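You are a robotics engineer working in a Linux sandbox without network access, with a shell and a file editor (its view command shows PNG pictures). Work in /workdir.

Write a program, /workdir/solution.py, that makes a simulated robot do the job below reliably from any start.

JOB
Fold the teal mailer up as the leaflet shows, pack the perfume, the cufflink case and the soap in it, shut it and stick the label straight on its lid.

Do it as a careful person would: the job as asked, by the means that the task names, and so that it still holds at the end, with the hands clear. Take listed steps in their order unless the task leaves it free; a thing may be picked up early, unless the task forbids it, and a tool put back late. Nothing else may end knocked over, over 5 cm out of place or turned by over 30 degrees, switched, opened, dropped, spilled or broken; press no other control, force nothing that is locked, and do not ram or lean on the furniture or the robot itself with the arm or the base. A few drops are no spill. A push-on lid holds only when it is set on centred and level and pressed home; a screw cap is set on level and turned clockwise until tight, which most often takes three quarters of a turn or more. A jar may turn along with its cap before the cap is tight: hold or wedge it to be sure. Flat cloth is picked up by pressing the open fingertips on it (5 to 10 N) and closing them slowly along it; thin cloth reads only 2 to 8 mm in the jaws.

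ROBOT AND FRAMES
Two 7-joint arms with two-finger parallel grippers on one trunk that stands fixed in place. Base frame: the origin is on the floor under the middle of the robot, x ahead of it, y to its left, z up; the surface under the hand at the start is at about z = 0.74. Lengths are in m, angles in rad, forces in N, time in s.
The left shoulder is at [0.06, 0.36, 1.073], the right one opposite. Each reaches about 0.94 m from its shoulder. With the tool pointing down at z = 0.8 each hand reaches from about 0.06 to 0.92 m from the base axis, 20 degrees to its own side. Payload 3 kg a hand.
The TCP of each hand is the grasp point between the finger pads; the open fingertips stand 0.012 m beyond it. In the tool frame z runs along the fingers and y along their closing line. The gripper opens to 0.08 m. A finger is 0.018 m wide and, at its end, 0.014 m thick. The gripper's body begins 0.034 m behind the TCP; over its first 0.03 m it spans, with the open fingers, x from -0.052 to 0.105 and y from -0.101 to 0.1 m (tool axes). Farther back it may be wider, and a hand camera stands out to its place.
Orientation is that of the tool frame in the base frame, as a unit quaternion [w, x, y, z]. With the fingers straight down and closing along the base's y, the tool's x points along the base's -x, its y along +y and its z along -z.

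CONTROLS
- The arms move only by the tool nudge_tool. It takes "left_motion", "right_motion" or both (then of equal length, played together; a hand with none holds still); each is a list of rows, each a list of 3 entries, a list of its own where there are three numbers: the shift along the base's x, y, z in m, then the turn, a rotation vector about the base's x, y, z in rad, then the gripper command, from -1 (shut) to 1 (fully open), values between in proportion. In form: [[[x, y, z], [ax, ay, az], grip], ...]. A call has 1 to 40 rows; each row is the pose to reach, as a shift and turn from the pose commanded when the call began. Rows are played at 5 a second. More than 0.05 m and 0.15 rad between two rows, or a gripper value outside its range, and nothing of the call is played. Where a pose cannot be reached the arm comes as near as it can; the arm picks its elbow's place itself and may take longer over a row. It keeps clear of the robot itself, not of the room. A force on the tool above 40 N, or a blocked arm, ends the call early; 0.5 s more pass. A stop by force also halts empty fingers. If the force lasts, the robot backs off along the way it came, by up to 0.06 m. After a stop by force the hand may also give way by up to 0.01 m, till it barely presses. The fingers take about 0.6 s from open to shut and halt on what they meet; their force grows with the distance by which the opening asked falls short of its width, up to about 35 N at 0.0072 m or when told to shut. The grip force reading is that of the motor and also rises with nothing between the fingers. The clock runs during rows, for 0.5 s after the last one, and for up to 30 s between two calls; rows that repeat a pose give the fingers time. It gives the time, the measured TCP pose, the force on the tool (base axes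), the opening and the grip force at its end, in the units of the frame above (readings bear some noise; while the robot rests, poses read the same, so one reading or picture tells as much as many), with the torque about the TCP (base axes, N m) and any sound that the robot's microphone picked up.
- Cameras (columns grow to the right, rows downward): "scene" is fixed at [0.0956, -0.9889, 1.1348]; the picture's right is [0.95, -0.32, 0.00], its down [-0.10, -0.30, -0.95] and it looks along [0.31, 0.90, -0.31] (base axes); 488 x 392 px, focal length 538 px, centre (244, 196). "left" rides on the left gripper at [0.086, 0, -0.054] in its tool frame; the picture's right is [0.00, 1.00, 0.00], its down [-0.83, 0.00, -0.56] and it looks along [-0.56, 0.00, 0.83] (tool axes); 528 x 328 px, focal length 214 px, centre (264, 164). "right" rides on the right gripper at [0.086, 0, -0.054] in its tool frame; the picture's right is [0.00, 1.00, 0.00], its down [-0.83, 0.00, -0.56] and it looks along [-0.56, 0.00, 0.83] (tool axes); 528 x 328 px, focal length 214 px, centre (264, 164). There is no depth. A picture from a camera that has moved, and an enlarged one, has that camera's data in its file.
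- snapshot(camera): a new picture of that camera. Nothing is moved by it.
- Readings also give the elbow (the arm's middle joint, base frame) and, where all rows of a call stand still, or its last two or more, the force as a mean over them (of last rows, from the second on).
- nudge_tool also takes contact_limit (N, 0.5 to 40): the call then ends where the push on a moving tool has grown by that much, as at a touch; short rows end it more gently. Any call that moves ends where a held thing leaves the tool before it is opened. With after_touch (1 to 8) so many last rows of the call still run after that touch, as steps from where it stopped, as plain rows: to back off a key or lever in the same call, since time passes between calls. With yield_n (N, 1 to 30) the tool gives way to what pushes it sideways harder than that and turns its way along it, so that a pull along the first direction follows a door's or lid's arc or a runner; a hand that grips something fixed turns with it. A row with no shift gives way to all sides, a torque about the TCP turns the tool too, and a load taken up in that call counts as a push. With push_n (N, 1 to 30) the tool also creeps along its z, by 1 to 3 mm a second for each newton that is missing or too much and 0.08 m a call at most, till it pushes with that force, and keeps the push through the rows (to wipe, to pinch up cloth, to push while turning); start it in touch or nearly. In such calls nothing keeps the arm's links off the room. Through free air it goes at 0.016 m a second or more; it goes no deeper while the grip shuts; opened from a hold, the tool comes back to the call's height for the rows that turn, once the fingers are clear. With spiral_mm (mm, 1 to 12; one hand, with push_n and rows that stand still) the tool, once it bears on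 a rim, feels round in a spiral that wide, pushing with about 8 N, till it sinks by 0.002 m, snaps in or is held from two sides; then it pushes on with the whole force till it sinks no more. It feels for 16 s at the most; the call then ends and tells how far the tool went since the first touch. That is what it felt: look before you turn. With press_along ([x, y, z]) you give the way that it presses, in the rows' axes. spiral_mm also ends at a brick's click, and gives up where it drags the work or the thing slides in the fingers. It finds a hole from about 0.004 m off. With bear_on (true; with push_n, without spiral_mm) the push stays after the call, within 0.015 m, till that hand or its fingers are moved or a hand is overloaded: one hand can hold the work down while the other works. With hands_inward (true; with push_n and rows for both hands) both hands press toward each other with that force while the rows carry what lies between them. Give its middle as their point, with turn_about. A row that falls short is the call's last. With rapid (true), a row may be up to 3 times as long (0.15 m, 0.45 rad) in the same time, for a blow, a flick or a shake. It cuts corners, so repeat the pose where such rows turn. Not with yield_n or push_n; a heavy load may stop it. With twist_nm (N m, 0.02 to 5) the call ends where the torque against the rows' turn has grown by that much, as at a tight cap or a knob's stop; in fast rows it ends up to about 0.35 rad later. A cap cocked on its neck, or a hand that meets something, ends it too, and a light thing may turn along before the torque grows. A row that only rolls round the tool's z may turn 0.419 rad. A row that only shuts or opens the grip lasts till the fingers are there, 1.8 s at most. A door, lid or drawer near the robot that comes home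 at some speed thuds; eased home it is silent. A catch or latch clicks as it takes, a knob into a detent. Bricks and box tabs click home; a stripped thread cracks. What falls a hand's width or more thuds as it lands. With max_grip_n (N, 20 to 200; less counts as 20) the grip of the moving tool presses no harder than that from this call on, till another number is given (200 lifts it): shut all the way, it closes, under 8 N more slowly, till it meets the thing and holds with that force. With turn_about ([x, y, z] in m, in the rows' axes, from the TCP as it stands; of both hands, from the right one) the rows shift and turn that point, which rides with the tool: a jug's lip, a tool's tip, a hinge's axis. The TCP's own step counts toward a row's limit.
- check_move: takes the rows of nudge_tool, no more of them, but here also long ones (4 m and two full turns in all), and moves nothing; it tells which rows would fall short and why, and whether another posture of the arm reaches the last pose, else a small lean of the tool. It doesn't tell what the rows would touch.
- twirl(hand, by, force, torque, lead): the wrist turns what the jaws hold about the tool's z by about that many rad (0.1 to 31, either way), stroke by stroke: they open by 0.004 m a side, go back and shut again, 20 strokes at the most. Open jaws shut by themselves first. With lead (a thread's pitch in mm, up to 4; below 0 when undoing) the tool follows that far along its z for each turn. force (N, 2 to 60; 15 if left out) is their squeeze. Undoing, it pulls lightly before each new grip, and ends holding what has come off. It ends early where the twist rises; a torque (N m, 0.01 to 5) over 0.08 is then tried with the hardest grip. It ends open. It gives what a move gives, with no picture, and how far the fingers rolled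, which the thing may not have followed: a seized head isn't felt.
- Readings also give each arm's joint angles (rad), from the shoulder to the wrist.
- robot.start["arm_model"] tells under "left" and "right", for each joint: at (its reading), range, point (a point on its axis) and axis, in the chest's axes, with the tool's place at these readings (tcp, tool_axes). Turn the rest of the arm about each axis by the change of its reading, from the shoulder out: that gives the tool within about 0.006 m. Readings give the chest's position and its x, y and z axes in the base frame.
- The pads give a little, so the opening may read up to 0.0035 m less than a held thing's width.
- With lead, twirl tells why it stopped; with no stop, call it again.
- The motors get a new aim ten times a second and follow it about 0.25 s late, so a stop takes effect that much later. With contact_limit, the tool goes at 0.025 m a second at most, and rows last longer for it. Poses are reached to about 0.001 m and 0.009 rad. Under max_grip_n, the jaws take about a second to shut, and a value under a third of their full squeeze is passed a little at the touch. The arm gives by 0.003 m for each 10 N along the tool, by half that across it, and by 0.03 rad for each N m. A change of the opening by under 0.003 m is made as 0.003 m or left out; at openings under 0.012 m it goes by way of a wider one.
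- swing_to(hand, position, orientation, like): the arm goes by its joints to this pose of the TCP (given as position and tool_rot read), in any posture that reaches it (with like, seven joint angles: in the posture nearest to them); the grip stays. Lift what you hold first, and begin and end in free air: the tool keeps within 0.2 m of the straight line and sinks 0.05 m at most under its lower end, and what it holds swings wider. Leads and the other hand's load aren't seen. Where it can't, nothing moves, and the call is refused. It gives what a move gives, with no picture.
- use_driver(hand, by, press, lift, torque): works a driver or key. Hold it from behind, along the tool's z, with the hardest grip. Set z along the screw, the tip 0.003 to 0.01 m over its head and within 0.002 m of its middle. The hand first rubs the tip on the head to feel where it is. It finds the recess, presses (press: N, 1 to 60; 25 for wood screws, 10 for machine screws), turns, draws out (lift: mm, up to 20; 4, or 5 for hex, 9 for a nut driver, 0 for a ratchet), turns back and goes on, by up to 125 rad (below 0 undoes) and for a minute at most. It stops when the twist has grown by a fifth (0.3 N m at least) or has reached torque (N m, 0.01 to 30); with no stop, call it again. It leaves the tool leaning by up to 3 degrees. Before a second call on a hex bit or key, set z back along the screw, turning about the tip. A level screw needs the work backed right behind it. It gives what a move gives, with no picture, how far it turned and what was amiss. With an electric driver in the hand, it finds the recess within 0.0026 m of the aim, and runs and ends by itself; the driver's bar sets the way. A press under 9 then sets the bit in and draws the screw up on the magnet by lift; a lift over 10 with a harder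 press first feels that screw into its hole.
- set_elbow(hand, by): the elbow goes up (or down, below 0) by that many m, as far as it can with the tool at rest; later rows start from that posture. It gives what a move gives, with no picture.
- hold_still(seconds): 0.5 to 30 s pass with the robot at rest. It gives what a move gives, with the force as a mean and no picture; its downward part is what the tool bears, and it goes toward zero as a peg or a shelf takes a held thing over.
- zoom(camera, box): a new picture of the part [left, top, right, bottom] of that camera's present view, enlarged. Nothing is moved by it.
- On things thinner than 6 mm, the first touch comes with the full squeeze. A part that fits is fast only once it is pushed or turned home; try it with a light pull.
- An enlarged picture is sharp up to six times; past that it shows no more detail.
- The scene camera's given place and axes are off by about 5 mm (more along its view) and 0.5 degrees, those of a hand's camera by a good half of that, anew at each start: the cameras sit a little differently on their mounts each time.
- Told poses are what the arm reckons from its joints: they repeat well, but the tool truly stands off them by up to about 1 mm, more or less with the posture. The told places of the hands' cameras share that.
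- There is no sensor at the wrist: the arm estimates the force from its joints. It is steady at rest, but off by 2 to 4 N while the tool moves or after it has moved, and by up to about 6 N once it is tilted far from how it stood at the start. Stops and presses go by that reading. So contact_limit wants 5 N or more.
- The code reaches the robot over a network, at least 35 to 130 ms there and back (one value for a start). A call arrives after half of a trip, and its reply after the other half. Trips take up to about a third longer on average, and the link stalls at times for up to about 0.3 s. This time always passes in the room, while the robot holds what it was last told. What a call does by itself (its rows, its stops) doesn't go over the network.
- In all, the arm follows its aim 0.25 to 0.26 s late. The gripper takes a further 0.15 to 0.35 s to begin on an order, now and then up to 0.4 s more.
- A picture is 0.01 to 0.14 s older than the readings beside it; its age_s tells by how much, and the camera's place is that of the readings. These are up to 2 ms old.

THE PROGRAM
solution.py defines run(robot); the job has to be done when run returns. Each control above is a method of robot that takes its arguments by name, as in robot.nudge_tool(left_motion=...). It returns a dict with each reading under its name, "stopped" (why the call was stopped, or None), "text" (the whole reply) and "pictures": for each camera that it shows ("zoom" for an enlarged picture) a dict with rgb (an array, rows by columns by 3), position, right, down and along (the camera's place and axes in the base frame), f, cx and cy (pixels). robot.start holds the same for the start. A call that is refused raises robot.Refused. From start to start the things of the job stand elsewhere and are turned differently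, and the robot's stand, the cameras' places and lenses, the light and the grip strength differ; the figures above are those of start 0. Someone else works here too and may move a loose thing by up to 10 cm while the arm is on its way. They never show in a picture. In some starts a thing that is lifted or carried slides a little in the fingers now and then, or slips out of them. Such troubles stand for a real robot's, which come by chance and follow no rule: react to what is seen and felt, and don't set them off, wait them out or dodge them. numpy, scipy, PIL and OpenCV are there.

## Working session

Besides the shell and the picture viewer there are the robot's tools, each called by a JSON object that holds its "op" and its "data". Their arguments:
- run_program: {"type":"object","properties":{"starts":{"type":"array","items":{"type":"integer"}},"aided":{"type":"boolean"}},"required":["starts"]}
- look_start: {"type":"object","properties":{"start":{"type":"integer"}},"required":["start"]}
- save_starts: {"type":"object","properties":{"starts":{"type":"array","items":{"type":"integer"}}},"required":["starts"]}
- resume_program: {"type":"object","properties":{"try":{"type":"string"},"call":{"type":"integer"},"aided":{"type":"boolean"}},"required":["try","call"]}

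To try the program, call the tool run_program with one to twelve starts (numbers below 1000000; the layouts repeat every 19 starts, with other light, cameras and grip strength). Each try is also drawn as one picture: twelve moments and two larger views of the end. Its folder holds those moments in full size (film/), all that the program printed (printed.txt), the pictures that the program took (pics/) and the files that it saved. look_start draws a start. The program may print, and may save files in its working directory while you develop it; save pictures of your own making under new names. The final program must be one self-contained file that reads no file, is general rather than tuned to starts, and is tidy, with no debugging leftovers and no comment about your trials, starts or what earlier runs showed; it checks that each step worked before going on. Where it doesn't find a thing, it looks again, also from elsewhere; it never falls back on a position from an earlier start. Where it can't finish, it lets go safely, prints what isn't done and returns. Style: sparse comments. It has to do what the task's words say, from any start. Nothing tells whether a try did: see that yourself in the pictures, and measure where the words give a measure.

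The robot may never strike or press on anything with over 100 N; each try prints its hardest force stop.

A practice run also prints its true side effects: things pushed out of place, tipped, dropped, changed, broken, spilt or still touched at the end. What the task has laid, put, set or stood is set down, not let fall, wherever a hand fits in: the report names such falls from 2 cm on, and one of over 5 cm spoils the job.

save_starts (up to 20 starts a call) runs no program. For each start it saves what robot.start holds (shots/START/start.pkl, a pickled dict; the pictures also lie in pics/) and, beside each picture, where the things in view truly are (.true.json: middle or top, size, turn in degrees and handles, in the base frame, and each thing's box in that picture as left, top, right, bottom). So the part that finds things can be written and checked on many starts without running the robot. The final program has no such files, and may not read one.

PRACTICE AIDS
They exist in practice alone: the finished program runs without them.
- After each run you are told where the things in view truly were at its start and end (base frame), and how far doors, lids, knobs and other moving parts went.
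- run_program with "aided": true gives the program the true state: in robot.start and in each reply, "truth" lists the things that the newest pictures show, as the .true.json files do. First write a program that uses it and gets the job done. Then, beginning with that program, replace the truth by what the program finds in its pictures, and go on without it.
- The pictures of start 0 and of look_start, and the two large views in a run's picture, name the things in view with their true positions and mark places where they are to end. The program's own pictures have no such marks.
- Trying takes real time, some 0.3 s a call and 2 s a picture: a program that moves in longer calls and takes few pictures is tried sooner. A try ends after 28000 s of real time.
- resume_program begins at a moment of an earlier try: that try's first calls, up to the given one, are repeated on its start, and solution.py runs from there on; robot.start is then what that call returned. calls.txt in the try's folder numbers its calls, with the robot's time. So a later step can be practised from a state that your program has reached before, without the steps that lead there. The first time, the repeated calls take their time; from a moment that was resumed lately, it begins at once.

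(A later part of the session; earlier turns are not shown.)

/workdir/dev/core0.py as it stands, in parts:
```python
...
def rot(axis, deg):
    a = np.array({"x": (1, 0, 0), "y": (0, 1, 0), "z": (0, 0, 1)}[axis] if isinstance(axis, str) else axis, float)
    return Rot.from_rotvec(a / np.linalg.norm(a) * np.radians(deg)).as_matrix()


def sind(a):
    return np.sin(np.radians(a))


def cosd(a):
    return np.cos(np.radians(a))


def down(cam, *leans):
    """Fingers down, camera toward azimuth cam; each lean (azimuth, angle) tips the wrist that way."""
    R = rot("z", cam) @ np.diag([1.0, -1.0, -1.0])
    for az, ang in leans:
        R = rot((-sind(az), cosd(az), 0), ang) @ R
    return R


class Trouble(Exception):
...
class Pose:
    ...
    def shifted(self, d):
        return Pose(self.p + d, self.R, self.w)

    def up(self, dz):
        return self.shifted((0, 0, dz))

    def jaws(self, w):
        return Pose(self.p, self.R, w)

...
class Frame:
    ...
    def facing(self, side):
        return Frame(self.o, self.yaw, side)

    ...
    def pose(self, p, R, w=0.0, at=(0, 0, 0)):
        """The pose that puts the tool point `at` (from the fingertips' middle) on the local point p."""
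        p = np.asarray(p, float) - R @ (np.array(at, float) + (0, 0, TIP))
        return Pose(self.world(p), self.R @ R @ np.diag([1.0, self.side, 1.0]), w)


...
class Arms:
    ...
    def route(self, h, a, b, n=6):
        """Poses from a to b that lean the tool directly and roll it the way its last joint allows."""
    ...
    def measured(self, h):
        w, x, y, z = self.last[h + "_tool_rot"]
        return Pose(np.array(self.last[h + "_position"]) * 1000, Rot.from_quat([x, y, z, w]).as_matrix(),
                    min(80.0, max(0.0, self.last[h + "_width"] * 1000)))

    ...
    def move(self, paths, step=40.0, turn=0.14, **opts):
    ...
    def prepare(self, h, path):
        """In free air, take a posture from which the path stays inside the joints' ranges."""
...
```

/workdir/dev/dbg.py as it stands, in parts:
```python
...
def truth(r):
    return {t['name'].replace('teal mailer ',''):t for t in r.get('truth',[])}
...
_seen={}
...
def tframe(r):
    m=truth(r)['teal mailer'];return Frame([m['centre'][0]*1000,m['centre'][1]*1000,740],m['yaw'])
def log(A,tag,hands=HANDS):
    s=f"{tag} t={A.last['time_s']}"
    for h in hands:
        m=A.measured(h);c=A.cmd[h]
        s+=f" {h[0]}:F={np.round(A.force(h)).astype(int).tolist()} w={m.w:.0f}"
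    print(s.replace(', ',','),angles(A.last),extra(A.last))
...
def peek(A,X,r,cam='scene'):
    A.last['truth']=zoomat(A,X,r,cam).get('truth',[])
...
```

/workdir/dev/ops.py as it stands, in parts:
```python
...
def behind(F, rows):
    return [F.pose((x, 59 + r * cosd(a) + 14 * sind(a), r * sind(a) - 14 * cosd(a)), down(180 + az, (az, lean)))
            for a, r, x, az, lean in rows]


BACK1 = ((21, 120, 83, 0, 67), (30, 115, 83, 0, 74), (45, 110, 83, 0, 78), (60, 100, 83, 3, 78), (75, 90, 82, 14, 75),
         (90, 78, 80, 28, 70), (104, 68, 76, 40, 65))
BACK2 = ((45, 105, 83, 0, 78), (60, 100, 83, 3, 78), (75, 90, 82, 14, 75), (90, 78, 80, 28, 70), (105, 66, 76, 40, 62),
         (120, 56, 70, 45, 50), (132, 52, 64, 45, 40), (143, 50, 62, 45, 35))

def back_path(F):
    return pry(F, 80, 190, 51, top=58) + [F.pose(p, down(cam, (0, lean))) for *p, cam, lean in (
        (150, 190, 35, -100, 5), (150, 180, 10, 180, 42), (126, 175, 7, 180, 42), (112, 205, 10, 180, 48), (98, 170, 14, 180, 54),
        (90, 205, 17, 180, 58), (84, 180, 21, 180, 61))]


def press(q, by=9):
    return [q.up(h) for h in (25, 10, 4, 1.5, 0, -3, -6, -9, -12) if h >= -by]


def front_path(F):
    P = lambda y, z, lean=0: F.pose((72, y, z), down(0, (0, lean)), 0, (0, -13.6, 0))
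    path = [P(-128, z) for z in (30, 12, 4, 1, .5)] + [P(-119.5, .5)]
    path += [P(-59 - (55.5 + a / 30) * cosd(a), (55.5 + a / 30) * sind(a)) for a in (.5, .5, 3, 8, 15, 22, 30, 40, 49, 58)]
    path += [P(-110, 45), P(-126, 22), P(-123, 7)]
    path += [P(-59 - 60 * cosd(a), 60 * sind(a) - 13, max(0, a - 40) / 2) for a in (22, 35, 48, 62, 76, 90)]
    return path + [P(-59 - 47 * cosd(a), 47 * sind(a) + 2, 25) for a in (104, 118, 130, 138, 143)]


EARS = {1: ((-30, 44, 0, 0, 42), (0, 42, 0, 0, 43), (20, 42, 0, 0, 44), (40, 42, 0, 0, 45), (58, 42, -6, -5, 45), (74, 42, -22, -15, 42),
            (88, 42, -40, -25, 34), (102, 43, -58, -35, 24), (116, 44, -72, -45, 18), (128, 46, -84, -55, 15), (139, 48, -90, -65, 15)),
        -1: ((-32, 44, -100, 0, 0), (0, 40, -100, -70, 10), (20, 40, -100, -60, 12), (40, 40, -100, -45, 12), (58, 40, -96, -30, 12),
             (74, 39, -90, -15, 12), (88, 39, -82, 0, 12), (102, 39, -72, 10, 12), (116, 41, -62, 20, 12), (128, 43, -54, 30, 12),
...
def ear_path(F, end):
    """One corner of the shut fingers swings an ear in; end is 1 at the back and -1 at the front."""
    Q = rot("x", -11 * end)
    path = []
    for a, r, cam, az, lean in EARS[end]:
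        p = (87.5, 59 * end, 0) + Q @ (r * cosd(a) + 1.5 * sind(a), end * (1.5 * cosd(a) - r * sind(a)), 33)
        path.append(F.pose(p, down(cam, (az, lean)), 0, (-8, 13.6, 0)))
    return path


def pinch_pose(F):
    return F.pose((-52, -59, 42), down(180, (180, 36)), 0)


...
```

View /workdir/start0/pics/000_scene.png

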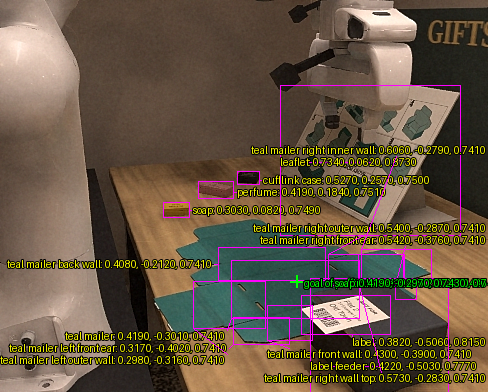

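```bash
cd /workdir; ls runs; ls dev; cat dev/model.py; cat dev/off.py; ls runs/040*; cat runs/040*/printed.txt; cat runs/040*/calls.txt | head -40
```

```text
002_start6
003_start11
004_start6
005_start6
006_start6
007_start6
008_start6
009_start6
010_start6
011_start6
012_start6
013_start6
014_start6
015_start6
016_start12
017_start12
018_start12
019_start12
020_start12
021_start6
022_start6
023_start6
024_start6
025_start6
026_start6
027_start6
028_start6
029_start6
030_start6
031_start6
032_start6
033_start6
034_start12
035_start12
036_start12
037_start12
038_start12
039_start12
040_start12
041_start11
core0.py
dbg.py
e1.py
e2.py
e3.py
e4.py
e5.py
e5_front.py
e6.py
geo.py
ls_starts.py
maps.py
model.py
mont.py
off.py
ops.py
rect.py
"""offline shapes + distances"""
import numpy as np, pickle, re, ast
from scipy.spatial import ConvexHull
def box(x,y,z): return np.array([[a,b,c] for a in x for b in y for c in z],float)
def ring(c,ax,r,n=12):
    ax=np.array(ax,float);u=np.cross(ax,[.3,.5,.8]);u/=np.linalg.norm(u);v=np.cross(ax,u)
    t=np.arange(n)*2*np.pi/n;return np.array(c)+r*(np.cos(t)[:,None]*u+np.sin(t)[:,None]*v)
def cyl(a,b,r,r2=None):
    a,b=np.array(a,float),np.array(b,float);ax=(b-a)/np.linalg.norm(b-a);return np.vstack([ring(a,ax,r),ring(b,ax,r2 or r)])
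def hand_parts(w):
    P={}
    for s,n in ((1,'+'),(-1,'-')):
        h=w/2
        P['tip'+n]=np.vstack([box((-5.3,5.3),(s*h,s*(h+13.5)),(0,)),box((-7.8,7.8),(s*h,s*(h+13.5)),(-1,)),box((-8.8,8.8),(s*h,s*(h+13.5)),(-3.5,-18))])
        P['fin'+n]=np.vstack([box((-8.8,8.8),(s*(h+7),s*(h+15)),(-18,)),box((-10.5,10.5),(s*(h+10),s*(h+24.5)),(-35,-47))])
    P['body']=np.vstack([box((-17,17),(-92,92),(-46.5,)),box((-20,20),(-101,101),(-56,)),box((-29,29),(-96,96),(-118,))])
    P['cw']=box((-52,-30),(-16,16),(-58,-98))
    P['cam']=np.array([[x,y,z] for y in(-13,13) for x,z in((90,-61),(109,-83),(88,-97),(73,-75))],float)
    P['stalk']=np.array([[x,y,z] for y in(-6,6) for x,z in((78,-80),(82,-89),(28,-110),(26,-99))],float)
    P['l7']=cyl((0,0,-125),(0,0,-168),44)
    P['knob']=np.vstack([box((-37,37),(-80,-30),(-133,-165)),box((-22,22),(-92,),(-133,-152))])
    P['cable']=box((-20,8),(40,97),(-118,-138))
    P['l6']=np.vstack([cyl((0,0,-168),(0,0,-285),45),ring((0,0,-302),(0,0,1),30)])
    return P
def hand_world(q,TIP=12.4):
    t=q.p+q.R[:,2]*TIP
    return {k:v@q.R.T+t for k,v in hand_parts(q.w).items()}
def arm_world(ch,j,w,Pose):
    p,R,pts,ax=ch.forward(np.array(j));P=hand_world(Pose(p,R,w))
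    W=pts[4];a5=ax[4]*np.sign(ax[4]@(W-pts[3]));a6=ax[5];T=p-R[:,2]*207
    P['w6']=np.vstack([ring(W-55*a6,a6,30),ring(W-35*a6,a6,48),ring(W+40*a6,a6,48),ring(T,(T-W)/np.linalg.norm(T-W),43)])
    P['lobe']=np.vstack([ring(W+40*a6,a6,52),ring(W+85*a6,a6,45),ring(W-60*a5+128*a6,a6,25),ring(W-200*a5+50*a6,a5,35)])
    P['fore']=cyl(W-160*a5,W-400*a5,56)
    P['elb']=cyl(pts[3]-90*ax[3],pts[3]+90*ax[3],56)
    P['upper']=cyl(pts[0]-[0,0,330],pts[0]+[0,0,40],85)
    P['up2']=cyl(pts[0],pts[2],62)
    return P
def gjk(A,B):
    """distance between hulls (0 if they cross)"""
    from scipy.optimize import nnls
    S=[A.mean(0)-B.mean(0)];v=S[0]
    for _ in range(40):
        w=A[np.argmin(A@v)]-B[np.argmax(B@v)]
        if v@v-v@w<1e-3*np.sqrt(v@v): break
        S.append(w);Q=np.array(S)
        l=nnls(np.vstack([Q.T,np.full(len(S),1e4)]),[0,0,0,1e4])[0];l/=l.sum()
        v=l@Q;S=[s for s,k in zip(S,l) if k>1e-9]
        if v@v<1e-3: return 0.0
    return float(np.sqrt(v@v))
_D=np.random.RandomState(0).randn(600,3);_D/=np.linalg.norm(_D,axis=1)[:,None]
def depth(A,B):
    N=np.vstack([_D,ConvexHull(A).equations[:,:3],-ConvexHull(B).equations[:,:3]])
    return float(((A@N.T).max(0)-(B@N.T).min(0)).min())
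def near(PA,PB,cut=40):
    out=[]
    sb={k:(v.mean(0),np.linalg.norm(v-v.mean(0),axis=1).max()) for k,v in PB.items()}
    for a,A in PA.items():
        ca=A.mean(0);ra=np.linalg.norm(A-ca,axis=1).max()
        for b,B in PB.items():
            v=ca-sb[b][0];n=np.linalg.norm(v)
            if n-ra-sb[b][1]>cut or ((A@v).min()-(B@v).max())/n>cut: continue
            d=gjk(A,B)
            if d==0: d=-depth(A,B)
            if d<cut: out.append((round(d,1),a,b))
    return sorted(out)
def replies(f):
    out=[]
    for blk in open(f).read().split('== ')[1:]:
        d={'text':blk,'n':int(blk.split()[0])}
        for l in blk.split('\n'):
            if ': ' in l:
                k,v=l.split(': ',1)
                try: d[k]=ast.literal_eval(v)
                except Exception: pass
        out.append(d)
    return out
"""offline mailer model, checks and drawing"""
import sys,pickle,numpy as np,cv2
sys.path.insert(0,'/workdir/dev')
from core0 import *
from model import *
def sym(h): return h+[(-x,y) for x,y in h[::-1]]
# name: parent, hinge point, axis, outline
PAN={'base':(None,None,None,sym([(90.7,-59),(90.7,59)])),
 'FW':('base',(0,-59),(-1,0),sym([(87.5,-119.5),(87.5,-59)])),
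 'BW':('base',(0,59),(1,0),sym([(87.5,59),(87.5,120)])),
 'LID':('BW',(0,120),(1,0),sym([(80,120),(80,234.5)])),
 'TF':('LID',(0,234.5),(1,0),sym([(75,234.5),(75,270),(69,283),(55,288.5)]))}
for s,n in((1,'R'),(-1,'L')):
    m=lambda h:[(s*x,y) for x,y in h]
    ear=[(87.5,62),(142,62),(142,102),(118,116),(87.5,117)]
    PAN[n+'FE']=('FW',(s*87.5,0),(0,-s),m([(x,-y) for x,y in ear]))
    PAN[n+'BE']=('BW',(s*87.5,0),(0,-s),m(ear))
    PAN[n+'OW']=('base',(s*90.7,0),(0,-s),m([(90.7,-60),(152,-60),(152,60),(90.7,60)]))
    PAN[n+'WT']=(n+'OW',(s*152,0),(0,-s),m([(152,-56),(158.5,-56),(158.5,56),(152,56)]))
    PAN[n+'IW']=(n+'WT',(s*158.5,0),(0,-s),m([(158.5,-56),(217.5,-53),(220,-43),(220,43),(217.5,53),(158.5,56)]))
    PAN[n+'LW']=('LID',(s*79.5,0),(0,-s),m([(80,122),(100,125),(118,138),(131,170),(131,209),(80,227)]))
def mailer(F,**ang):
    T={'base':(np.eye(3),np.zeros(3))};out={}
    for n,(par,p,a,o) in PAN.items():
        if par:
            Q=rot((*a,0),ang.get(n,0));p=np.array((*p,1.5));R,t=T[par];T[n]=R@Q,t+R@(p-Q@p)
        R,t=T[n];out[n]=F.world(np.array([(x,y,z) for x,y in o for z in(0,3)])@R.T+t)
    return out
ST=pickle.load(open('/workdir/shots/12/start.pkl','rb'))
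CH={h:Chain(ST,h) for h in HANDS}
def hw(q): return hand_world(q)
def low(q):
    P=hw(q);k=min(P,key=lambda k:P[k][:,2].min());return k,round(P[k][:,2].min()-740,1)
def fmt(l,n=4): return ' '.join(f'{a}/{b}:{d:.0f}' for d,a,b in l[:n])
def track(h,poses,q=None):
    """joints along a path from the start posture"""
    ch=CH[h];q=np.array(ch.at if q is None else q);p,R,*_=ch.forward(q);a=Pose(p,R);out=[]
    for b in poses:
        n=int(max(np.array(a.gap(b))/(30,.12)))+1
        for j in range(n): q=ch.follow(q,a.toward(b,(j+1)/n))
        out.append(q);a=b
    return out
def lim(h,q):
    m=CH[h].margin(q);return f'j{m.argmin()+1}:{m.min():.2f}'
def draw(F,scenes,views=('xz','yz','xy'),S=.8,lim=((-260,260),(-220,300),(-10,270)),f='/tmp/m.png'):
    cols=[(150,130,0),(0,0,220),(0,150,0),(120,120,120)];rows=[]
    for sc in scenes:
        row=[]
        for v in views:
            i,j=['xyz'.index(c) for c in v];W=int((lim[i][1]-lim[i][0])*S);H=int((lim[j][1]-lim[j][0])*S);im=np.full((H,W,3),255,'u1')
            for P,c in zip(sc,cols):
                for k,V in P.items():
                    L=F.local(V);u=np.c_[(L[:,i]-lim[i][0])*S,(lim[j][1]-L[:,j])*S]
                    cv2.polylines(im,[cv2.convexHull((u*8).astype('i4'))],True,c,1,cv2.LINE_AA,3)
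            cv2.rectangle(im,(0,0),(W-1,H-1),(200,200,200));row.append(im)
        H=max(r.shape[0] for r in row);rows.append(np.hstack([np.pad(r,((H-r.shape[0],0),(0,0),(0,0)),constant_values=255) for r in row]))
    k=max(1,1500//rows[0].shape[1]);rows+=[0*rows[0]+255]*(-len(rows)%k)
    cv2.imwrite(f,np.vstack([np.hstack(rows[i:i+k]) for i in range(0,len(rows),k)]))
def selfmotion(h,q,pose,n=14,d=.12):
    ch=CH[h];out=[np.array(q)]
    for sg in(1,-1):
        x=np.array(q);prev=None
        for i in range(n):
            p,R,pts,ax=ch.forward(x);J=np.vstack([np.cross(ax,p-pts).T/300,ax.T]);v=np.linalg.svd(J)[2][-1]
            v=v*(np.sign(v@prev) if prev is not None else sg*np.sign(v[0]-v[2]));prev=v
            x=ch.follow(x+d*v,pose);out=out+[x] if sg>0 else [x]+out
    return out
def chk(F,tag,P,H,angs,pre=(),skip=()):
  W,O=('left','right') if F.side<0 else ('right','left')
  Q=track(W,list(pre)+P);qh=track(O,[H.up(100),H])[-1];print(tag,'H',lim(O,qh));AH=arm_world(CH[O],qh,H.w,Pose);sc=[]
  for a,p,q in zip(angs,P[-len(angs):],Q[-len(angs):]):
    M=mailer(F,**a);AW=arm_world(CH[W],q,p.w,Pose);sc.append((M,AW,AH))
    print(list(a.values())[:3],lim(W,q),np.round(q[4:],1),low(p)[0],float(low(p)[1]),'W:',fmt(near(hw(p),M,10)),'| H:',fmt(near({k:v for k,v in hw(H).items() if k[:3]!='tip'},M,8),2),'|',fmt(near(AW,AH,60),1))
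  return sc
calls.txt
film
film.png
pics
printed.txt
replies.txt
solution.py
hold t=6.6 l:F=[-1,0,5] w=0 r:F=[-5,-6,20] w=80  M=519,13,741,-117,0 
edge t=8.6 l:F=[-6,3,2] w=0 r:F=[-3,-5,20] w=80  
0.7000000000000682 58.386137002884226
pry t=10.5 l:F=[-9,11,2] w=0 r:F=[2,-6,18] w=80 FW=27 M=524,12,742,-118,0 
re t=11.9 l:F=[-2,1,2] w=0 FW=8 
edge t=13.3 l:F=[-5,2,1] w=0  
-54.98734308102232
pry2 t=15.1 l:F=[-6,5,4] w=0 r:F=[2,-4,18] w=80 FW=53 
re t=16.5 l:F=[-3,0,2] w=0 FW=23 
90 t=19.3 l:F=[-10,-6,15] w=0 r:F=[3,-2,17] w=80 FW=83 M=528,12,741,-119,0 
130 t=20.6 l:F=[-7,0,5] w=0 FW=122 
f138 t=21.4 l:F=[-4,0,6] w=0 FW=132 
f143 t=22.2 l:F=[-5,0,8] w=0 LFE=-2 RFE=-2 FW=135 
f148 t=23.0 l:F=[-7,0,11] w=0 LFE=-7 RFE=-7 FW=139 
f153 t=23.8 l:F=[-9,0,14] w=0 LFE=-16 RFE=-16 FW=143 
f158 t=24.7 l:F=[-8,0,18] w=0 LFE=-24 RFE=-24 FW=146 
f163 t=25.5 l:F=[-9,-2,21] w=0 LFE=-34 FW=149 RFE=-34 
held t=31.3 l:F=[-4,-3,13] w=0 LFE=-66 RFE=-66 FW=157 
rel t=33.6 l:F=[-1,-2,-1] w=0 r:F=[2,0,16] w=80 LFE=-34 RFE=-34 FW=92 
later t=54.2 l:F=[-1,-2,0] w=0 r:F=[2,0,17] w=80  
1 4.2 s nudge_tool
2 6.6 s nudge_tool
3 8.6 s nudge_tool
4 10.5 s nudge_tool
5 11.9 s nudge_tool
6 13.3 s nudge_tool
7 15.1 s nudge_tool
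8 16.5 s nudge_tool
9 19.3 s nudge_tool
10 20.6 s nudge_tool
11 21.4 s nudge_tool
12 22.2 s nudge_tool
13 23.0 s nudge_tool
14 23.8 s nudge_tool
15 24.7 s nudge_tool
16 25.5 s nudge_tool
17 25.6 s snapshot
18 25.7 s zoom
19 31.3 s nudge_tool
20 33.6 s nudge_tool
21 54.2 s hold_still
22 54.3 s snapshot
23 54.4 s zoom
```

```bash
cd /workdir; ls runs/032*/pics runs/033*/pics runs/028*/pics runs/030*/pics; cat runs/032*/printed.txt; cat runs/026*/printed.txt
```

```text
runs/028_start6/pics:
066_zoom.json
066_zoom.png
086_scene.json
086_scene.png
087_zoom.json
087_zoom.png

runs/030_start6/pics:
106_scene.json
106_scene.png
107_zoom.json
107_zoom.png
111_zoom.json
111_zoom.png
115_zoom.json
115_zoom.png
119_zoom.json
119_zoom.png
123_zoom.json
123_zoom.png
128_zoom.json
128_zoom.png

runs/032_start6/pics:
122_scene.json
122_scene.png
123_zoom.json
123_zoom.png
127_zoom.json
127_zoom.png
128_right.json
128_right.png
129_zoom.json
129_zoom.png

runs/033_start6/pics:
124_scene.json
124_scene.png
125_zoom.json
125_zoom.png
pry t=156.5 r:F=[1,-2,3] w=0 RIW=92 LFE=74 FW=90 RWT=11 RFE=74 RBE=73 LBE=72 M=442,-16,742,-90,0 
rel t=157.5 r:F=[-1,0,0] w=0 RIW=44 RWT=1 BW=65 
grip t=160.7 r:F=[0,2,1] w=3 RIW=54 RWT=4 
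lift t=162.9 r:F=[-1,-1,0] w=3 RIW=14 RWT=-2 ROW=84 RBE=86 RFE=89 LOW=1 M=443,-18,742,-90,1 
rel t=164.4 r:F=[-1,0,-1] w=30 RIW=42 RWT=2 RBE=73 RFE=85 ROW=36 
c0 t=167.2 r:F=[0,0,1] w=0 RWT=8 RIW=74 ROW=37 M=442,-15,741,-90,0 
c1 t=168.2 r:F=[-1,0,2] w=0 RWT=5 ROW=51 RIW=60 RFE=86 
c2 t=169.2 r:F=[-2,0,0] w=0 RWT=3 ROW=65 RIW=45 RFE=88 RBE=77 M=442,-17,741,-90,0 
c3 t=170.5 r:F=[0,0,0] w=10 RWT=2 ROW=77 RFE=89 RIW=43 RBE=83 
c4 t=171.8 r:F=[-1,-1,0] w=28 ROW=86 RBE=88 RIW=42 
c5 t=172.6 r:F=[-1,0,0] w=28 ROW=88 
c6 t=173.4 r:F=[-1,-2,-1] w=28 ROW=90 RFE=90 RBE=90 
c7 t=174.4 r:F=[-1,-2,0] w=28 RWT=6 RIW=46 RBE=91 
s0 t=176.0 r:F=[0,-2,3] w=28 RWT=12 RIW=69 RBE=92 M=443,-15,741,-89,0 
s1 t=177.2 r:F=[-2,0,4] w=28 RWT=14 RIW=93 
s2 t=178.4 r:F=[-2,0,13] w=25 RWT=13 RIW=106 RBE=91 
s3 t=180.5 r:F=[-10,1,35] w=24 RWT=14 BW=66 
resync left [2.8 2.3 2.9]
resync right [ 2.4  3.4 25.7]
TROUBLE call 24 stopped in row 2 (right hand): the force on the tool passed its limit at 49 N (the readings are from after the stop); the commanded pose is now the measured one
hold t=4.6 l:e=[-0.2,-0.2,0.6],0.3 F=[-0.2,0.5,0.3] r:e=[0.1,0.4,8.8],0.2 F=[-5.8,-4.3,26.9]  M=[433, -84, 741],-94.0,0 
pry t=10.0 l:e=[0.1,0.4,0.6],0.3 F=[1.6,0.3,1.2] r:e=[0.5,0.2,8.8],0.6 F=[-5.4,-5.0,28.1] LLW=21 M=[434, -85, 741],-94.0,0 
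roll t=11.2 l:e=[-0.5,0.8,0.4],0.2 F=[1.4,1.2,1.3] LLW=23 M=[434, -85, 741],-94.0,0 
roll t=12.6 l:e=[0.0,0.8,0.6],0.1 F=[-0.7,0.6,1.2] LLW=34 M=[435, -85, 741],-95.0,0 
roll t=14.0 l:e=[-0.3,1.3,0.5],0.3 F=[3.6,1.9,2.5] LLW=38 LID=2 BW=4 M=[435, -85, 741],-95.0,0 
roll t=15.4 l:e=[-0.7,1.0,-0.1],0.4 F=[0.5,1.4,1.3] LLW=37 LID=2 M=[437, -86, 741],-96.0,0 
roll t=16.7 l:e=[1.4,2.5,0.1],0.1 F=[4.1,2.6,2.4] LLW=36 LID=5 M=[437, -86, 741],-96.0,0 
b0 t=17.6 l:e=[1.5,3.4,-0.1],0.5 F=[3.6,2.2,0.1] LLW=37 LID=7 M=[436, -86, 742],-96.0,0 
b1 t=18.6 l:e=[2.6,2.6,0.8],0.3 F=[6.3,3.1,0.6] LLW=38 LID=9 BW=23 M=[436, -86, 742],-95.0,0 
b2 t=19.6 l:e=[1.0,2.5,0.8],0.4 F=[3.4,1.6,1.2] LLW=38 LID=8 BW=40 M=[436, -86, 742],-95.0,0 
b3 t=20.6 l:e=[1.6,2.0,1.0],0.4 F=[5.4,2.9,4.0] LLW=35 LID=8 BW=57 M=[436, -86, 741],-95.0,0 
b4 t=21.6 l:e=[1.1,1.8,1.4],0.5 F=[2.9,1.0,3.9] LLW=32 LID=7 BW=74 M=[436, -86, 741],-95.0,0 
b5 t=22.6 l:e=[0.8,1.1,1.6],0.4 F=[2.5,2.8,4.8] LLW=30 LID=6 BW=88 M=[436, -86, 741],-95.0,0 
b6 t=23.6 l:e=[1.3,1.7,2.2],0.3 F=[1.2,3.4,6.9] LLW=30 BW=102 M=[436, -86, 741],-95.0,0 
rel t=26.7 l:e=[-0.3,1.1,-0.0],0.3 F=[1.6,-1.0,0.9] r:e=[1.4,0.4,8.8],0.6 F=[-2.4,-3.5,25.8] LLW=22 BW=44 M=[436, -85, 741],-95.0,0 
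slid t=30.3 l:e=[-0.5,0.3,-0.5],0.3 F=[0.8,0.0,1.2] r:e=[-0.0,-0.2,-0.1],0.1 F=[-2.1,-0.3,0.6] BW=40 LLW=22 M=[459, -89, 780],-94.0,40 
off t=31.2 l:e=[-0.5,0.3,-0.5],0.3 F=[0.9,0.1,1.2] r:e=[-0.2,-0.1,0.1],0.1 F=[-1.9,-0.1,-0.7] BW=40 LLW=22 M=[459, -89, 780],-94.0,40 
hold t=40.2 l:e=[-0.4,0.5,0.2],0.2 F=[0.0,0.2,-0.4] r:e=[0.0,-0.2,8.6],0.3 F=[-8.5,-3.6,24.8] FW=1 BW=39 M=[455, -89, 742],-96.0,0 
pry t=44.0 l:e=[-0.2,0.3,0.0],0.2 F=[-0.1,0.0,-0.3] r:e=[3.0,-0.4,8.6],1.0 F=[-1.9,-2.7,22.5] FW=26 BW=39 M=[460, -89, 742],-97.0,0 
f0 t=45.0 l:e=[-0.3,0.5,-0.6],0.2 F=[0.0,-0.7,0.8] FW=26 BW=39 M=[460, -89, 742],-97.0,0 
f1 t=46.0 l:e=[-1.7,0.3,0.1],0.2 F=[-3.9,-0.1,0.1] FW=36 BW=39 M=[460, -89, 742],-97.0,0 
f2 t=47.0 l:e=[-1.4,-0.8,0.7],0.2 F=[-2.8,-2.9,-0.2] FW=50 BW=39 M=[460, -89, 742],-97.0,0 
f3 t=48.0 l:e=[-2.5,-1.6,2.9],0.4 F=[-7.5,-2.3,6.2] FW=63 BW=39 M=[461, -89, 741],-97.0,0 
f4 t=49.0 l:e=[-2.9,-2.1,2.2],0.3 F=[-4.6,-4.2,5.8] FW=77 BW=39 M=[464, -88, 741],-98.0,0 
f5 t=50.0 l:e=[-1.5,-0.2,0.4],0.4 F=[-3.2,-0.2,2.0] FW=96 BW=39 M=[464, -88, 742],-98.0,0 
f6 t=51.0 l:e=[-1.6,-1.1,1.7],0.2 F=[-2.6,-2.4,3.1] FW=114 BW=39 M=[464, -88, 742],-98.0,0 
f7 t=51.8 l:e=[-1.1,-1.0,1.4],0.2 F=[-1.5,-3.7,3.5] FW=128 BW=39 M=[464, -88, 741],-98.0,0 
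rel t=59.3 l:e=[-0.3,0.3,-0.4],0.3 F=[1.0,-1.7,-0.1] r:e=[3.1,0.7,8.7],1.0 F=[-0.3,-1.1,20.1] BW=39 FW=74 M=[464, -88, 742],-98.0,0 
off t=60.5 l:e=[-0.2,0.0,-0.6],0.3 F=[0.0,-0.6,0.2] r:e=[-0.3,-0.8,-0.4],0.3 F=[0.3,-0.3,-0.1] FW=74 BW=39 M=[462, -88, 741],-98.0,0 
hold t=68.5 l:e=[-0.5,0.4,0.0],0.3 F=[0.6,-0.6,1.8] r:e=[0.3,0.0,8.6],0.2 F=[-6.2,-2.6,27.7] LLW=22 M=[462, -88, 742],-98.0,0 
B0 t=70.1 l:e=[-0.3,0.4,0.4],0.3 F=[0.0,-0.3,2.3] LLW=22 BW=39 TF=-1 M=[462, -88, 742],-98.0,0 
B1 t=71.1 l:e=[-0.1,0.9,-0.4],0.3 F=[1.6,0.0,2.3] LLW=23 BW=45 TF=-1 M=[462, -88, 742],-98.0,0 
B2 t=72.1 l:e=[-0.4,0.2,0.1],0.2 F=[0.7,-0.3,2.3] LLW=23 BW=61 TF=-1 M=[462, -88, 742],-98.0,0 
B3 t=73.1 l:e=[-0.6,1.1,0.2],0.2 F=[-0.2,-1.4,1.3] LLW=23 LID=1 BW=76 M=[462, -88, 742],-98.0,0 
B4 t=74.1 l:e=[-0.2,1.2,-0.4],0.1 F=[1.4,-0.6,2.9] LLW=23 LID=2 BW=89 M=[462, -88, 742],-98.0,0 
B5 t=75.1 l:e=[0.5,1.6,1.1],0.2 F=[2.3,2.4,3.4] LLW=23 BW=102 LID=2 M=[462, -88, 742],-98.0,0 
B6 t=76.1 l:e=[0.4,0.9,0.9],0.2 F=[2.0,1.6,3.3] LLW=22 BW=117 LID=2 M=[462, -88, 742],-98.0,0 
B7 t=77.1 l:e=[0.1,0.5,0.8],0.1 F=[2.3,0.4,1.7] LLW=22 BW=127 LID=2 M=[462, -88, 742],-98.0,0 
B8 t=77.9 l:e=[1.1,0.8,1.8],0.2 F=[3.0,0.7,4.3] LBE=-1 BW=135 LLW=22 LID=2 RBE=-1 M=[462, -88, 742],-98.0,0 
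held t=84.6 l:e=[0.8,0.9,1.5],0.2 F=[2.4,1.1,4.0] r:e=[0.4,0.0,8.6],0.2 F=[-4.0,-3.3,27.1] LBE=-2 BW=136 LLW=22 LID=2 RBE=-2 M=[462, -88, 742],-98.0,0 
rel t=87.8 l:e=[-0.0,0.9,0.3],0.3 F=[0.1,-1.2,1.6] r:e=[0.4,0.0,8.6],0.2 F=[-4.3,-3.7,27.2] LBE=-1 LLW=22 RBE=-1 M=[462, -88, 742],-98.0,0 
end t=87.8 l:e=[-0.0,0.9,0.3],0.3 F=[0.1,-1.2,1.6] r:e=[0.4,0.0,8.6],0.2 F=[-4.3,-3.7,27.2] LBE=-1 LLW=22 RBE=-1 M=[462, -88, 742],-98.0,0 
```

View /workdir/runs/032_start6/film.png

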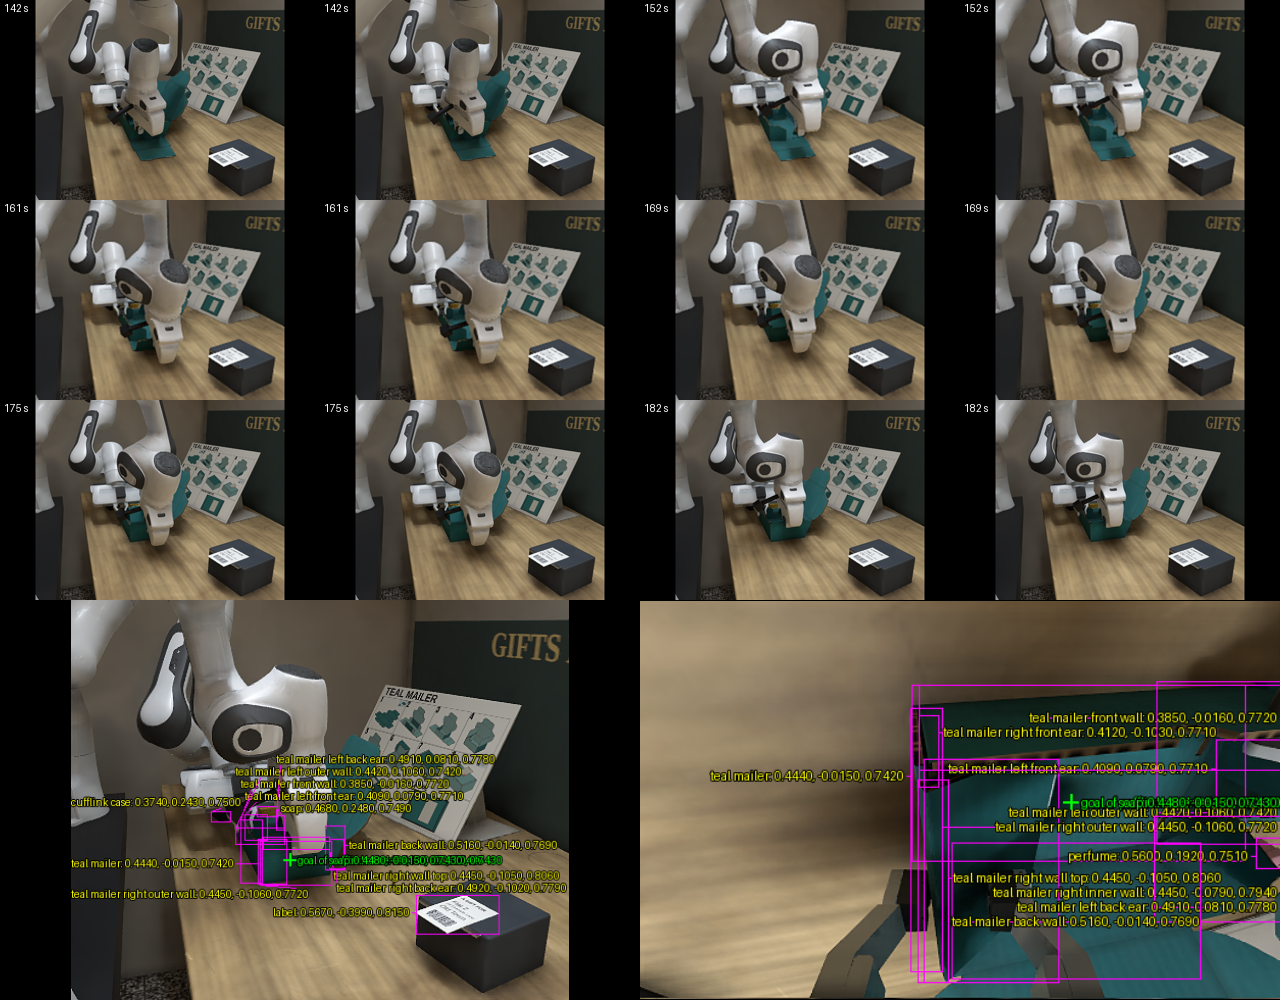

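```bash
cd /workdir; cat > /tmp/ls.py <<'E'
import json,glob
for s in range(19):
    T={}
    for f in glob.glob(f'shots/{s}/pics/*.true.json'):
        d=json.load(open(f))
        for t in (d if isinstance(d,list) else d.get('things',d)): T[t['name']]=t
    o=f'{s:2d}'
    for n in('teal mailer','leaflet','label feeder','perfume','cufflink case','soap'):
        t=T.get(n)
        o+=f" | {n[:4]} "+(f"{t['centre'][0]*1000:4.0f} {t['centre'][1]*1000:4.0f} {t['yaw']:4.0f}" if t else '-')
    print(o)
E
python3 /tmp/ls.py; cat dev/e2.py | head -40
```

```text
 0 | teal  419 -301    7 | leaf  734   62  -84 | labe  422 -503  -86 | perf  419  184  131 | cuff  527  257  150 | soap  303   82  170
 1 | teal  399 -193  -82 | leaf - | labe  565 -475  -85 | perf  403  169  -85 | cuff  504  202 -155 | soap  653   77    6
 2 | teal  490 -272   72 | leaf - | labe - | perf  465  142  -93 | cuff  410   26  -59 | soap  309   90  -34
 3 | teal  467 -250  -85 | leaf - | labe - | perf  579   10  -45 | cuff  489   81   93 | soap  517  198  -66
 4 | teal  533   30  -21 | leaf - | labe - | perf  394  252 -120 | cuff  685  363  -68 | soap  533  372  -71
 5 | teal  403 -129   25 | leaf  796  134  -81 | labe  472 -467  -55 | perf  445  190   85 | cuff  547  139 -161 | soap  578  264  -14
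 6 | teal  433  -85  -94 | leaf  808  160  -77 | labe - | perf  560  192 -163 | cuff  374  243  105 | soap  468  248   98
 7 | teal  482   49 -144 | leaf - | labe  416 -260  -56 | perf  485  337   55 | cuff  656  369   88 | soap -
 8 | teal  363  -12 -117 | leaf  760  195  -98 | labe  603 -419  -88 | perf  469  310  180 | cuff  588  132 -137 | soap  365  348  104
 9 | teal  521   24 -122 | leaf - | labe  569 -378  -60 | perf  691  272  139 | cuff  472  348 -145 | soap  726  109  -31
10 | teal  519 -127 -106 | leaf - | labe  676 -426 -120 | perf  670  195 -120 | cuff  512  173  -55 | soap  465  291 -179
11 | teal  422    6 -109 | leaf - | labe  484 -445  -89 | perf  517  285    5 | cuff  402  272   68 | soap  607  198   39
12 | teal  519   13 -117 | leaf - | labe  705 -330  -97 | perf  721  167  149 | cuff  647  266  118 | soap  458  368  159
13 | teal  384   46 -105 | leaf - | labe  567 -269 -112 | perf  350  379 -155 | cuff  492  363   98 | soap  567  214  152
14 | teal  436  -68 -176 | leaf  838  185  -92 | labe  645 -446  -65 | perf  524  227  131 | cuff  607  119  -32 | soap  415  246   44
15 | teal  372  -81 -110 | leaf - | labe  660 -402  -89 | perf  607  147  -85 | cuff  476  359 -166 | soap  422  212   13
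16 | teal  472 -152  128 | leaf - | labe  435 -489 -124 | perf  422  263 -171 | cuff  503  171 -146 | soap  330  169    2
17 | teal  374 -132  -91 | leaf  759  108  -82 | labe  595 -394  -62 | perf  437  256 -125 | cuff  491   57 -160 | soap  342  140  169
18 | teal  349 -145  -73 | leaf  770   12  -82 | labe  364 -533  -86 | perf  404  208  -17 | cuff  525  199 -146 | soap  571  321   76
def main(A,robot):
    H='right'
    for lean,w,by,st in ((15,80,1.5,5),(30,80,1.5,5),(40,80,1.5,5),(30,80,3.5,5),(30,80,1.5,12),(0,80,4,3),(0,0,1.5,5)):
        F=tframe(A.last)
        h=F.pose((0,20,3),down(-90,(90,lean)),w,(-5.3,0,-3.5)).up(3.5)
        A.move({H:h.up(30)})
        q=h.up(-by)
        A.move({H:press(h,0)+[q]});log(A,f'hold {lean,w,by,st}',[H])
        try:
            A.move({H:q.shifted((20,20,0))},step=st);log(A,' +20',[H])
            A.move({H:q},step=st);log(A,' -20',[H])
            c=F.world((0,20,0));Q=rot('z',15)
            A.move({H:Pose(c+Q@(q.p-c),Q@q.R,w)},turn=.012*st);log(A,' turn15',[H])
            A.move({H:q},turn=.012*st)
        except Trouble as e: print(e)
        A.move({H:A.cmd[H].up(30)})
```

```bash
cd /workdir; python3 - <<'E'
s=open('dev/ops.py').read()
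s=s.replace("(132, 52, 64, 45, 40), (143, 50, 62, 45, 35))","(132, 52, 64, 45, 40), (143, 50, 62, 45, 35), (151, 50, 60, 45, 31), (158, 50, 58, 45, 28))")
i=s.index('def front_path');j=s.index('EARS =')
s=s[:i]+s[j:]
s=s.replace("{1: ((-30, 44, 0, 0, 42),","{1: ((-48, 44, 0, 0, 40), (-24, 43, 0, 0, 42),").replace("-1: ((-32, 44, -100, 0, 0),","-1: ((-50, 44, -100, 0, 0), (-25, 42, -100, -70, 4),")
s=s.replace('Q = rot("x", -11 * end)','Q = rot("x", -3 * end)')
open('dev/ops.py','w').write(s)
E
cat > dev/steps.py <<'E'
def hands(F): return ('left','right') if F.side<0 else ('right','left')
def see(A,side):
    if 'teal mailer' not in truth(A.last): peek(A,(500,0,740),400)
    return tframe(A.last).facing(side)
def back1(A,F):
    W,H=hands(F)
    P=back_path(F);h=F.pose((-70,-30,3),down(-90),80)
    A.move({W:A.route(W,A.cmd[W],P[0].up(60)),H:A.route(H,A.cmd[H],h.up(80))})
    A.move({W:P[:5],H:press(h,6)+[h.up(-8)]})
    A.move({W:P[5:-5]});log(A,'pry')
    A.move({W:P[-5:]},step=10);log(A,'roll',[W])
    A.move({W:behind(F,BACK1)},step=15);log(A,'b',[W])
    A.move({W:behind(F,BACK2[3::-1]+((35,110,160,0,60),))},step=25)
    A.move({H:[h,h.up(25)],W:A.cmd[W].up(70)});log(A,'off')
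def front(A,F,top=154):
    W,H=hands(F)
    h=F.pose((-92,31,3),down(110),80)
    P = lambda y, z, lean=0, x=22: F.pose((x, y, z), down(0, (0, lean)), 0, (0, -13.6, 0))
    A.move({W:A.route(W,A.cmd[W],F.pose((200,-100,130),down(0)))+[P(-128,90)],H:A.route(H,A.cmd[H],h.up(30))})
    A.move({W:[P(-128,z) for z in(30,12,4,1,-1.5)],H:press(h,6)+[h.up(-8)]});log(A,'hold')
    z0=A.measured(W).p[2]-P(0,0).p[2]+.4
    A.move({W:[P(y,z0) for y in(-128,-128,-124,-120,-118.5,-117,-115.5)]})
    r=-((A.measured(W).p-P(-59,0).p)@F.R)[1]
    A.move({W:[P(-59-(r-3.4-a/9)*cosd(a),z0+(r-3.4-a/9)*sind(a)) for a in(0,3,9,17,26,34)]});log(A,'pry')
    A.move({W:[P(-120,22),P(-126,10),P(-126,3),P(-124,z0)]+[P(-59-r+d,z0) for d in(0,1.5,3,4.5)]})
    y0=((A.measured(W).p-P(0,0).p)@F.R)[1]+58.5;print(np.round([z0,r,y0],1))
    A.move({W:[P(y0-59*cosd(a)+i,59*sind(a)-o) for a,i,o in((12,4,8),(18,4,8),(26,4,8),(36,3,8),(48,2,8),(58,0,9))]});log(A,'pry2')
    A.move({W:[P(-112,36),P(-124,22,0,45),P(-124,12,0,72),P(-121,8,0,72)]})
    A.move({W:[P(y0 - 59 * cosd(a), 59 * sind(a) - 11, max(0, a - 40) / 2,72) for a in (22, 35, 48, 62, 76, 90)]},step=12);log(A,'90')
    if _seen['FW']<60: raise Trouble('front')
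    Q=lambda a:P(y0-47*cosd(a),47*sind(a)+2,25,72)
    A.move({W:[Q(a) for a in(104,118,130,140,148,top)]},step=12);log(A,'top',[W])
    A.move({W:[Q(top)]*25});log(A,'held',[W]);print(np.round((A.measured(W).p-Q(top).p)@F.R,1))
    A.move({W:[Q(b) for b in(140,120,100,85,75)]+[Q(75).up(60)]},step=20)
    A.move({H:[h,h.up(80)]});log(A,'off')
def back2(A,F):
    W,H=hands(F)
    h=F.pose((-203,0,3),down(180),76);B=behind(F,((35,110,170,0,66),(33,110,95,0,74))+BACK2)
    A.move({H:A.route(H,A.cmd[H],h.up(80)),W:A.route(W,A.cmd[W],F.pose((230,60,130),down(180,(0,40))))})
    A.prepare(W,B)
    A.move({H:press(h,6)+[h.up(-8)],W:B[0]})
    A.move({W:B[1:]},step=15);log(A,'B',[W])
    A.move({W:B[-1:]*25});log(A,'held');print(np.round((A.measured(W).p-B[-1].p)@F.R,1))
    A.move({W:B[-2:4:-1]+behind(F,((72,80,110,20,68),(70,90,190,10,60)))},step=25)
    A.move({H:[h,h.up(5)]});log(A,'rel')
def ears(A,F):
    W,H=hands(F)
    P=ear_path(F,1);out=F.R@(50,0,40)
    A.move({W:A.route(W,A.cmd[W],P[0].shifted(out*1.5))});A.prepare(W,P)
    A.move({W:[P[0].shifted(out/2),P[0]]})
    A.move({W:P[1:]+P[-1:]*6},step=12);log(A,'be',[W])
    A.move({W:P[-2:4:-1]+[P[5].shifted(F.R@(25,0,0)),P[5].shifted(F.R@(40,0,50))]},step=20);log(A,'rel',[W])
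    P=ear_path(F,-1)
    A.move({W:[P[0].up(55),P[0]]})
    A.move({W:P[1:]+P[-1:]*6},step=12);log(A,'fe',[W])
    A.move({W:P[-2:4:-1]+[P[5].shifted(F.R@(10,0,0)),P[5].shifted(F.R@(20,0,60))]},step=20);log(A,'rel')
def pinch(A,F):
    W,H=hands(F)
    g=pinch_pose(F)
    A.move({H:A.route(H,A.cmd[H],g.jaws(36).up(55))+[g.jaws(36),g,g,g,g,g.up(-1.5),g.up(-3)]});log(A,'pinch')
def unpinch(A,F):
    W,H=hands(F);g=A.cmd[H].up(3)
    A.move({H:[g,g.jaws(36),g.jaws(36).up(70)]});log(A,'unpinch')
E
cat > dev/e7.py <<'E'
def main(A,robot):
    back1(A,see(A,-1));print('CALL',robot.n)
    front(A,see(A,-1));print('CALL',robot.n)
    back2(A,see(A,-1));print('CALL',robot.n)
E
./mk dev/ops.py dev/steps.py dev/e7.py
```

```text
(no output)
```

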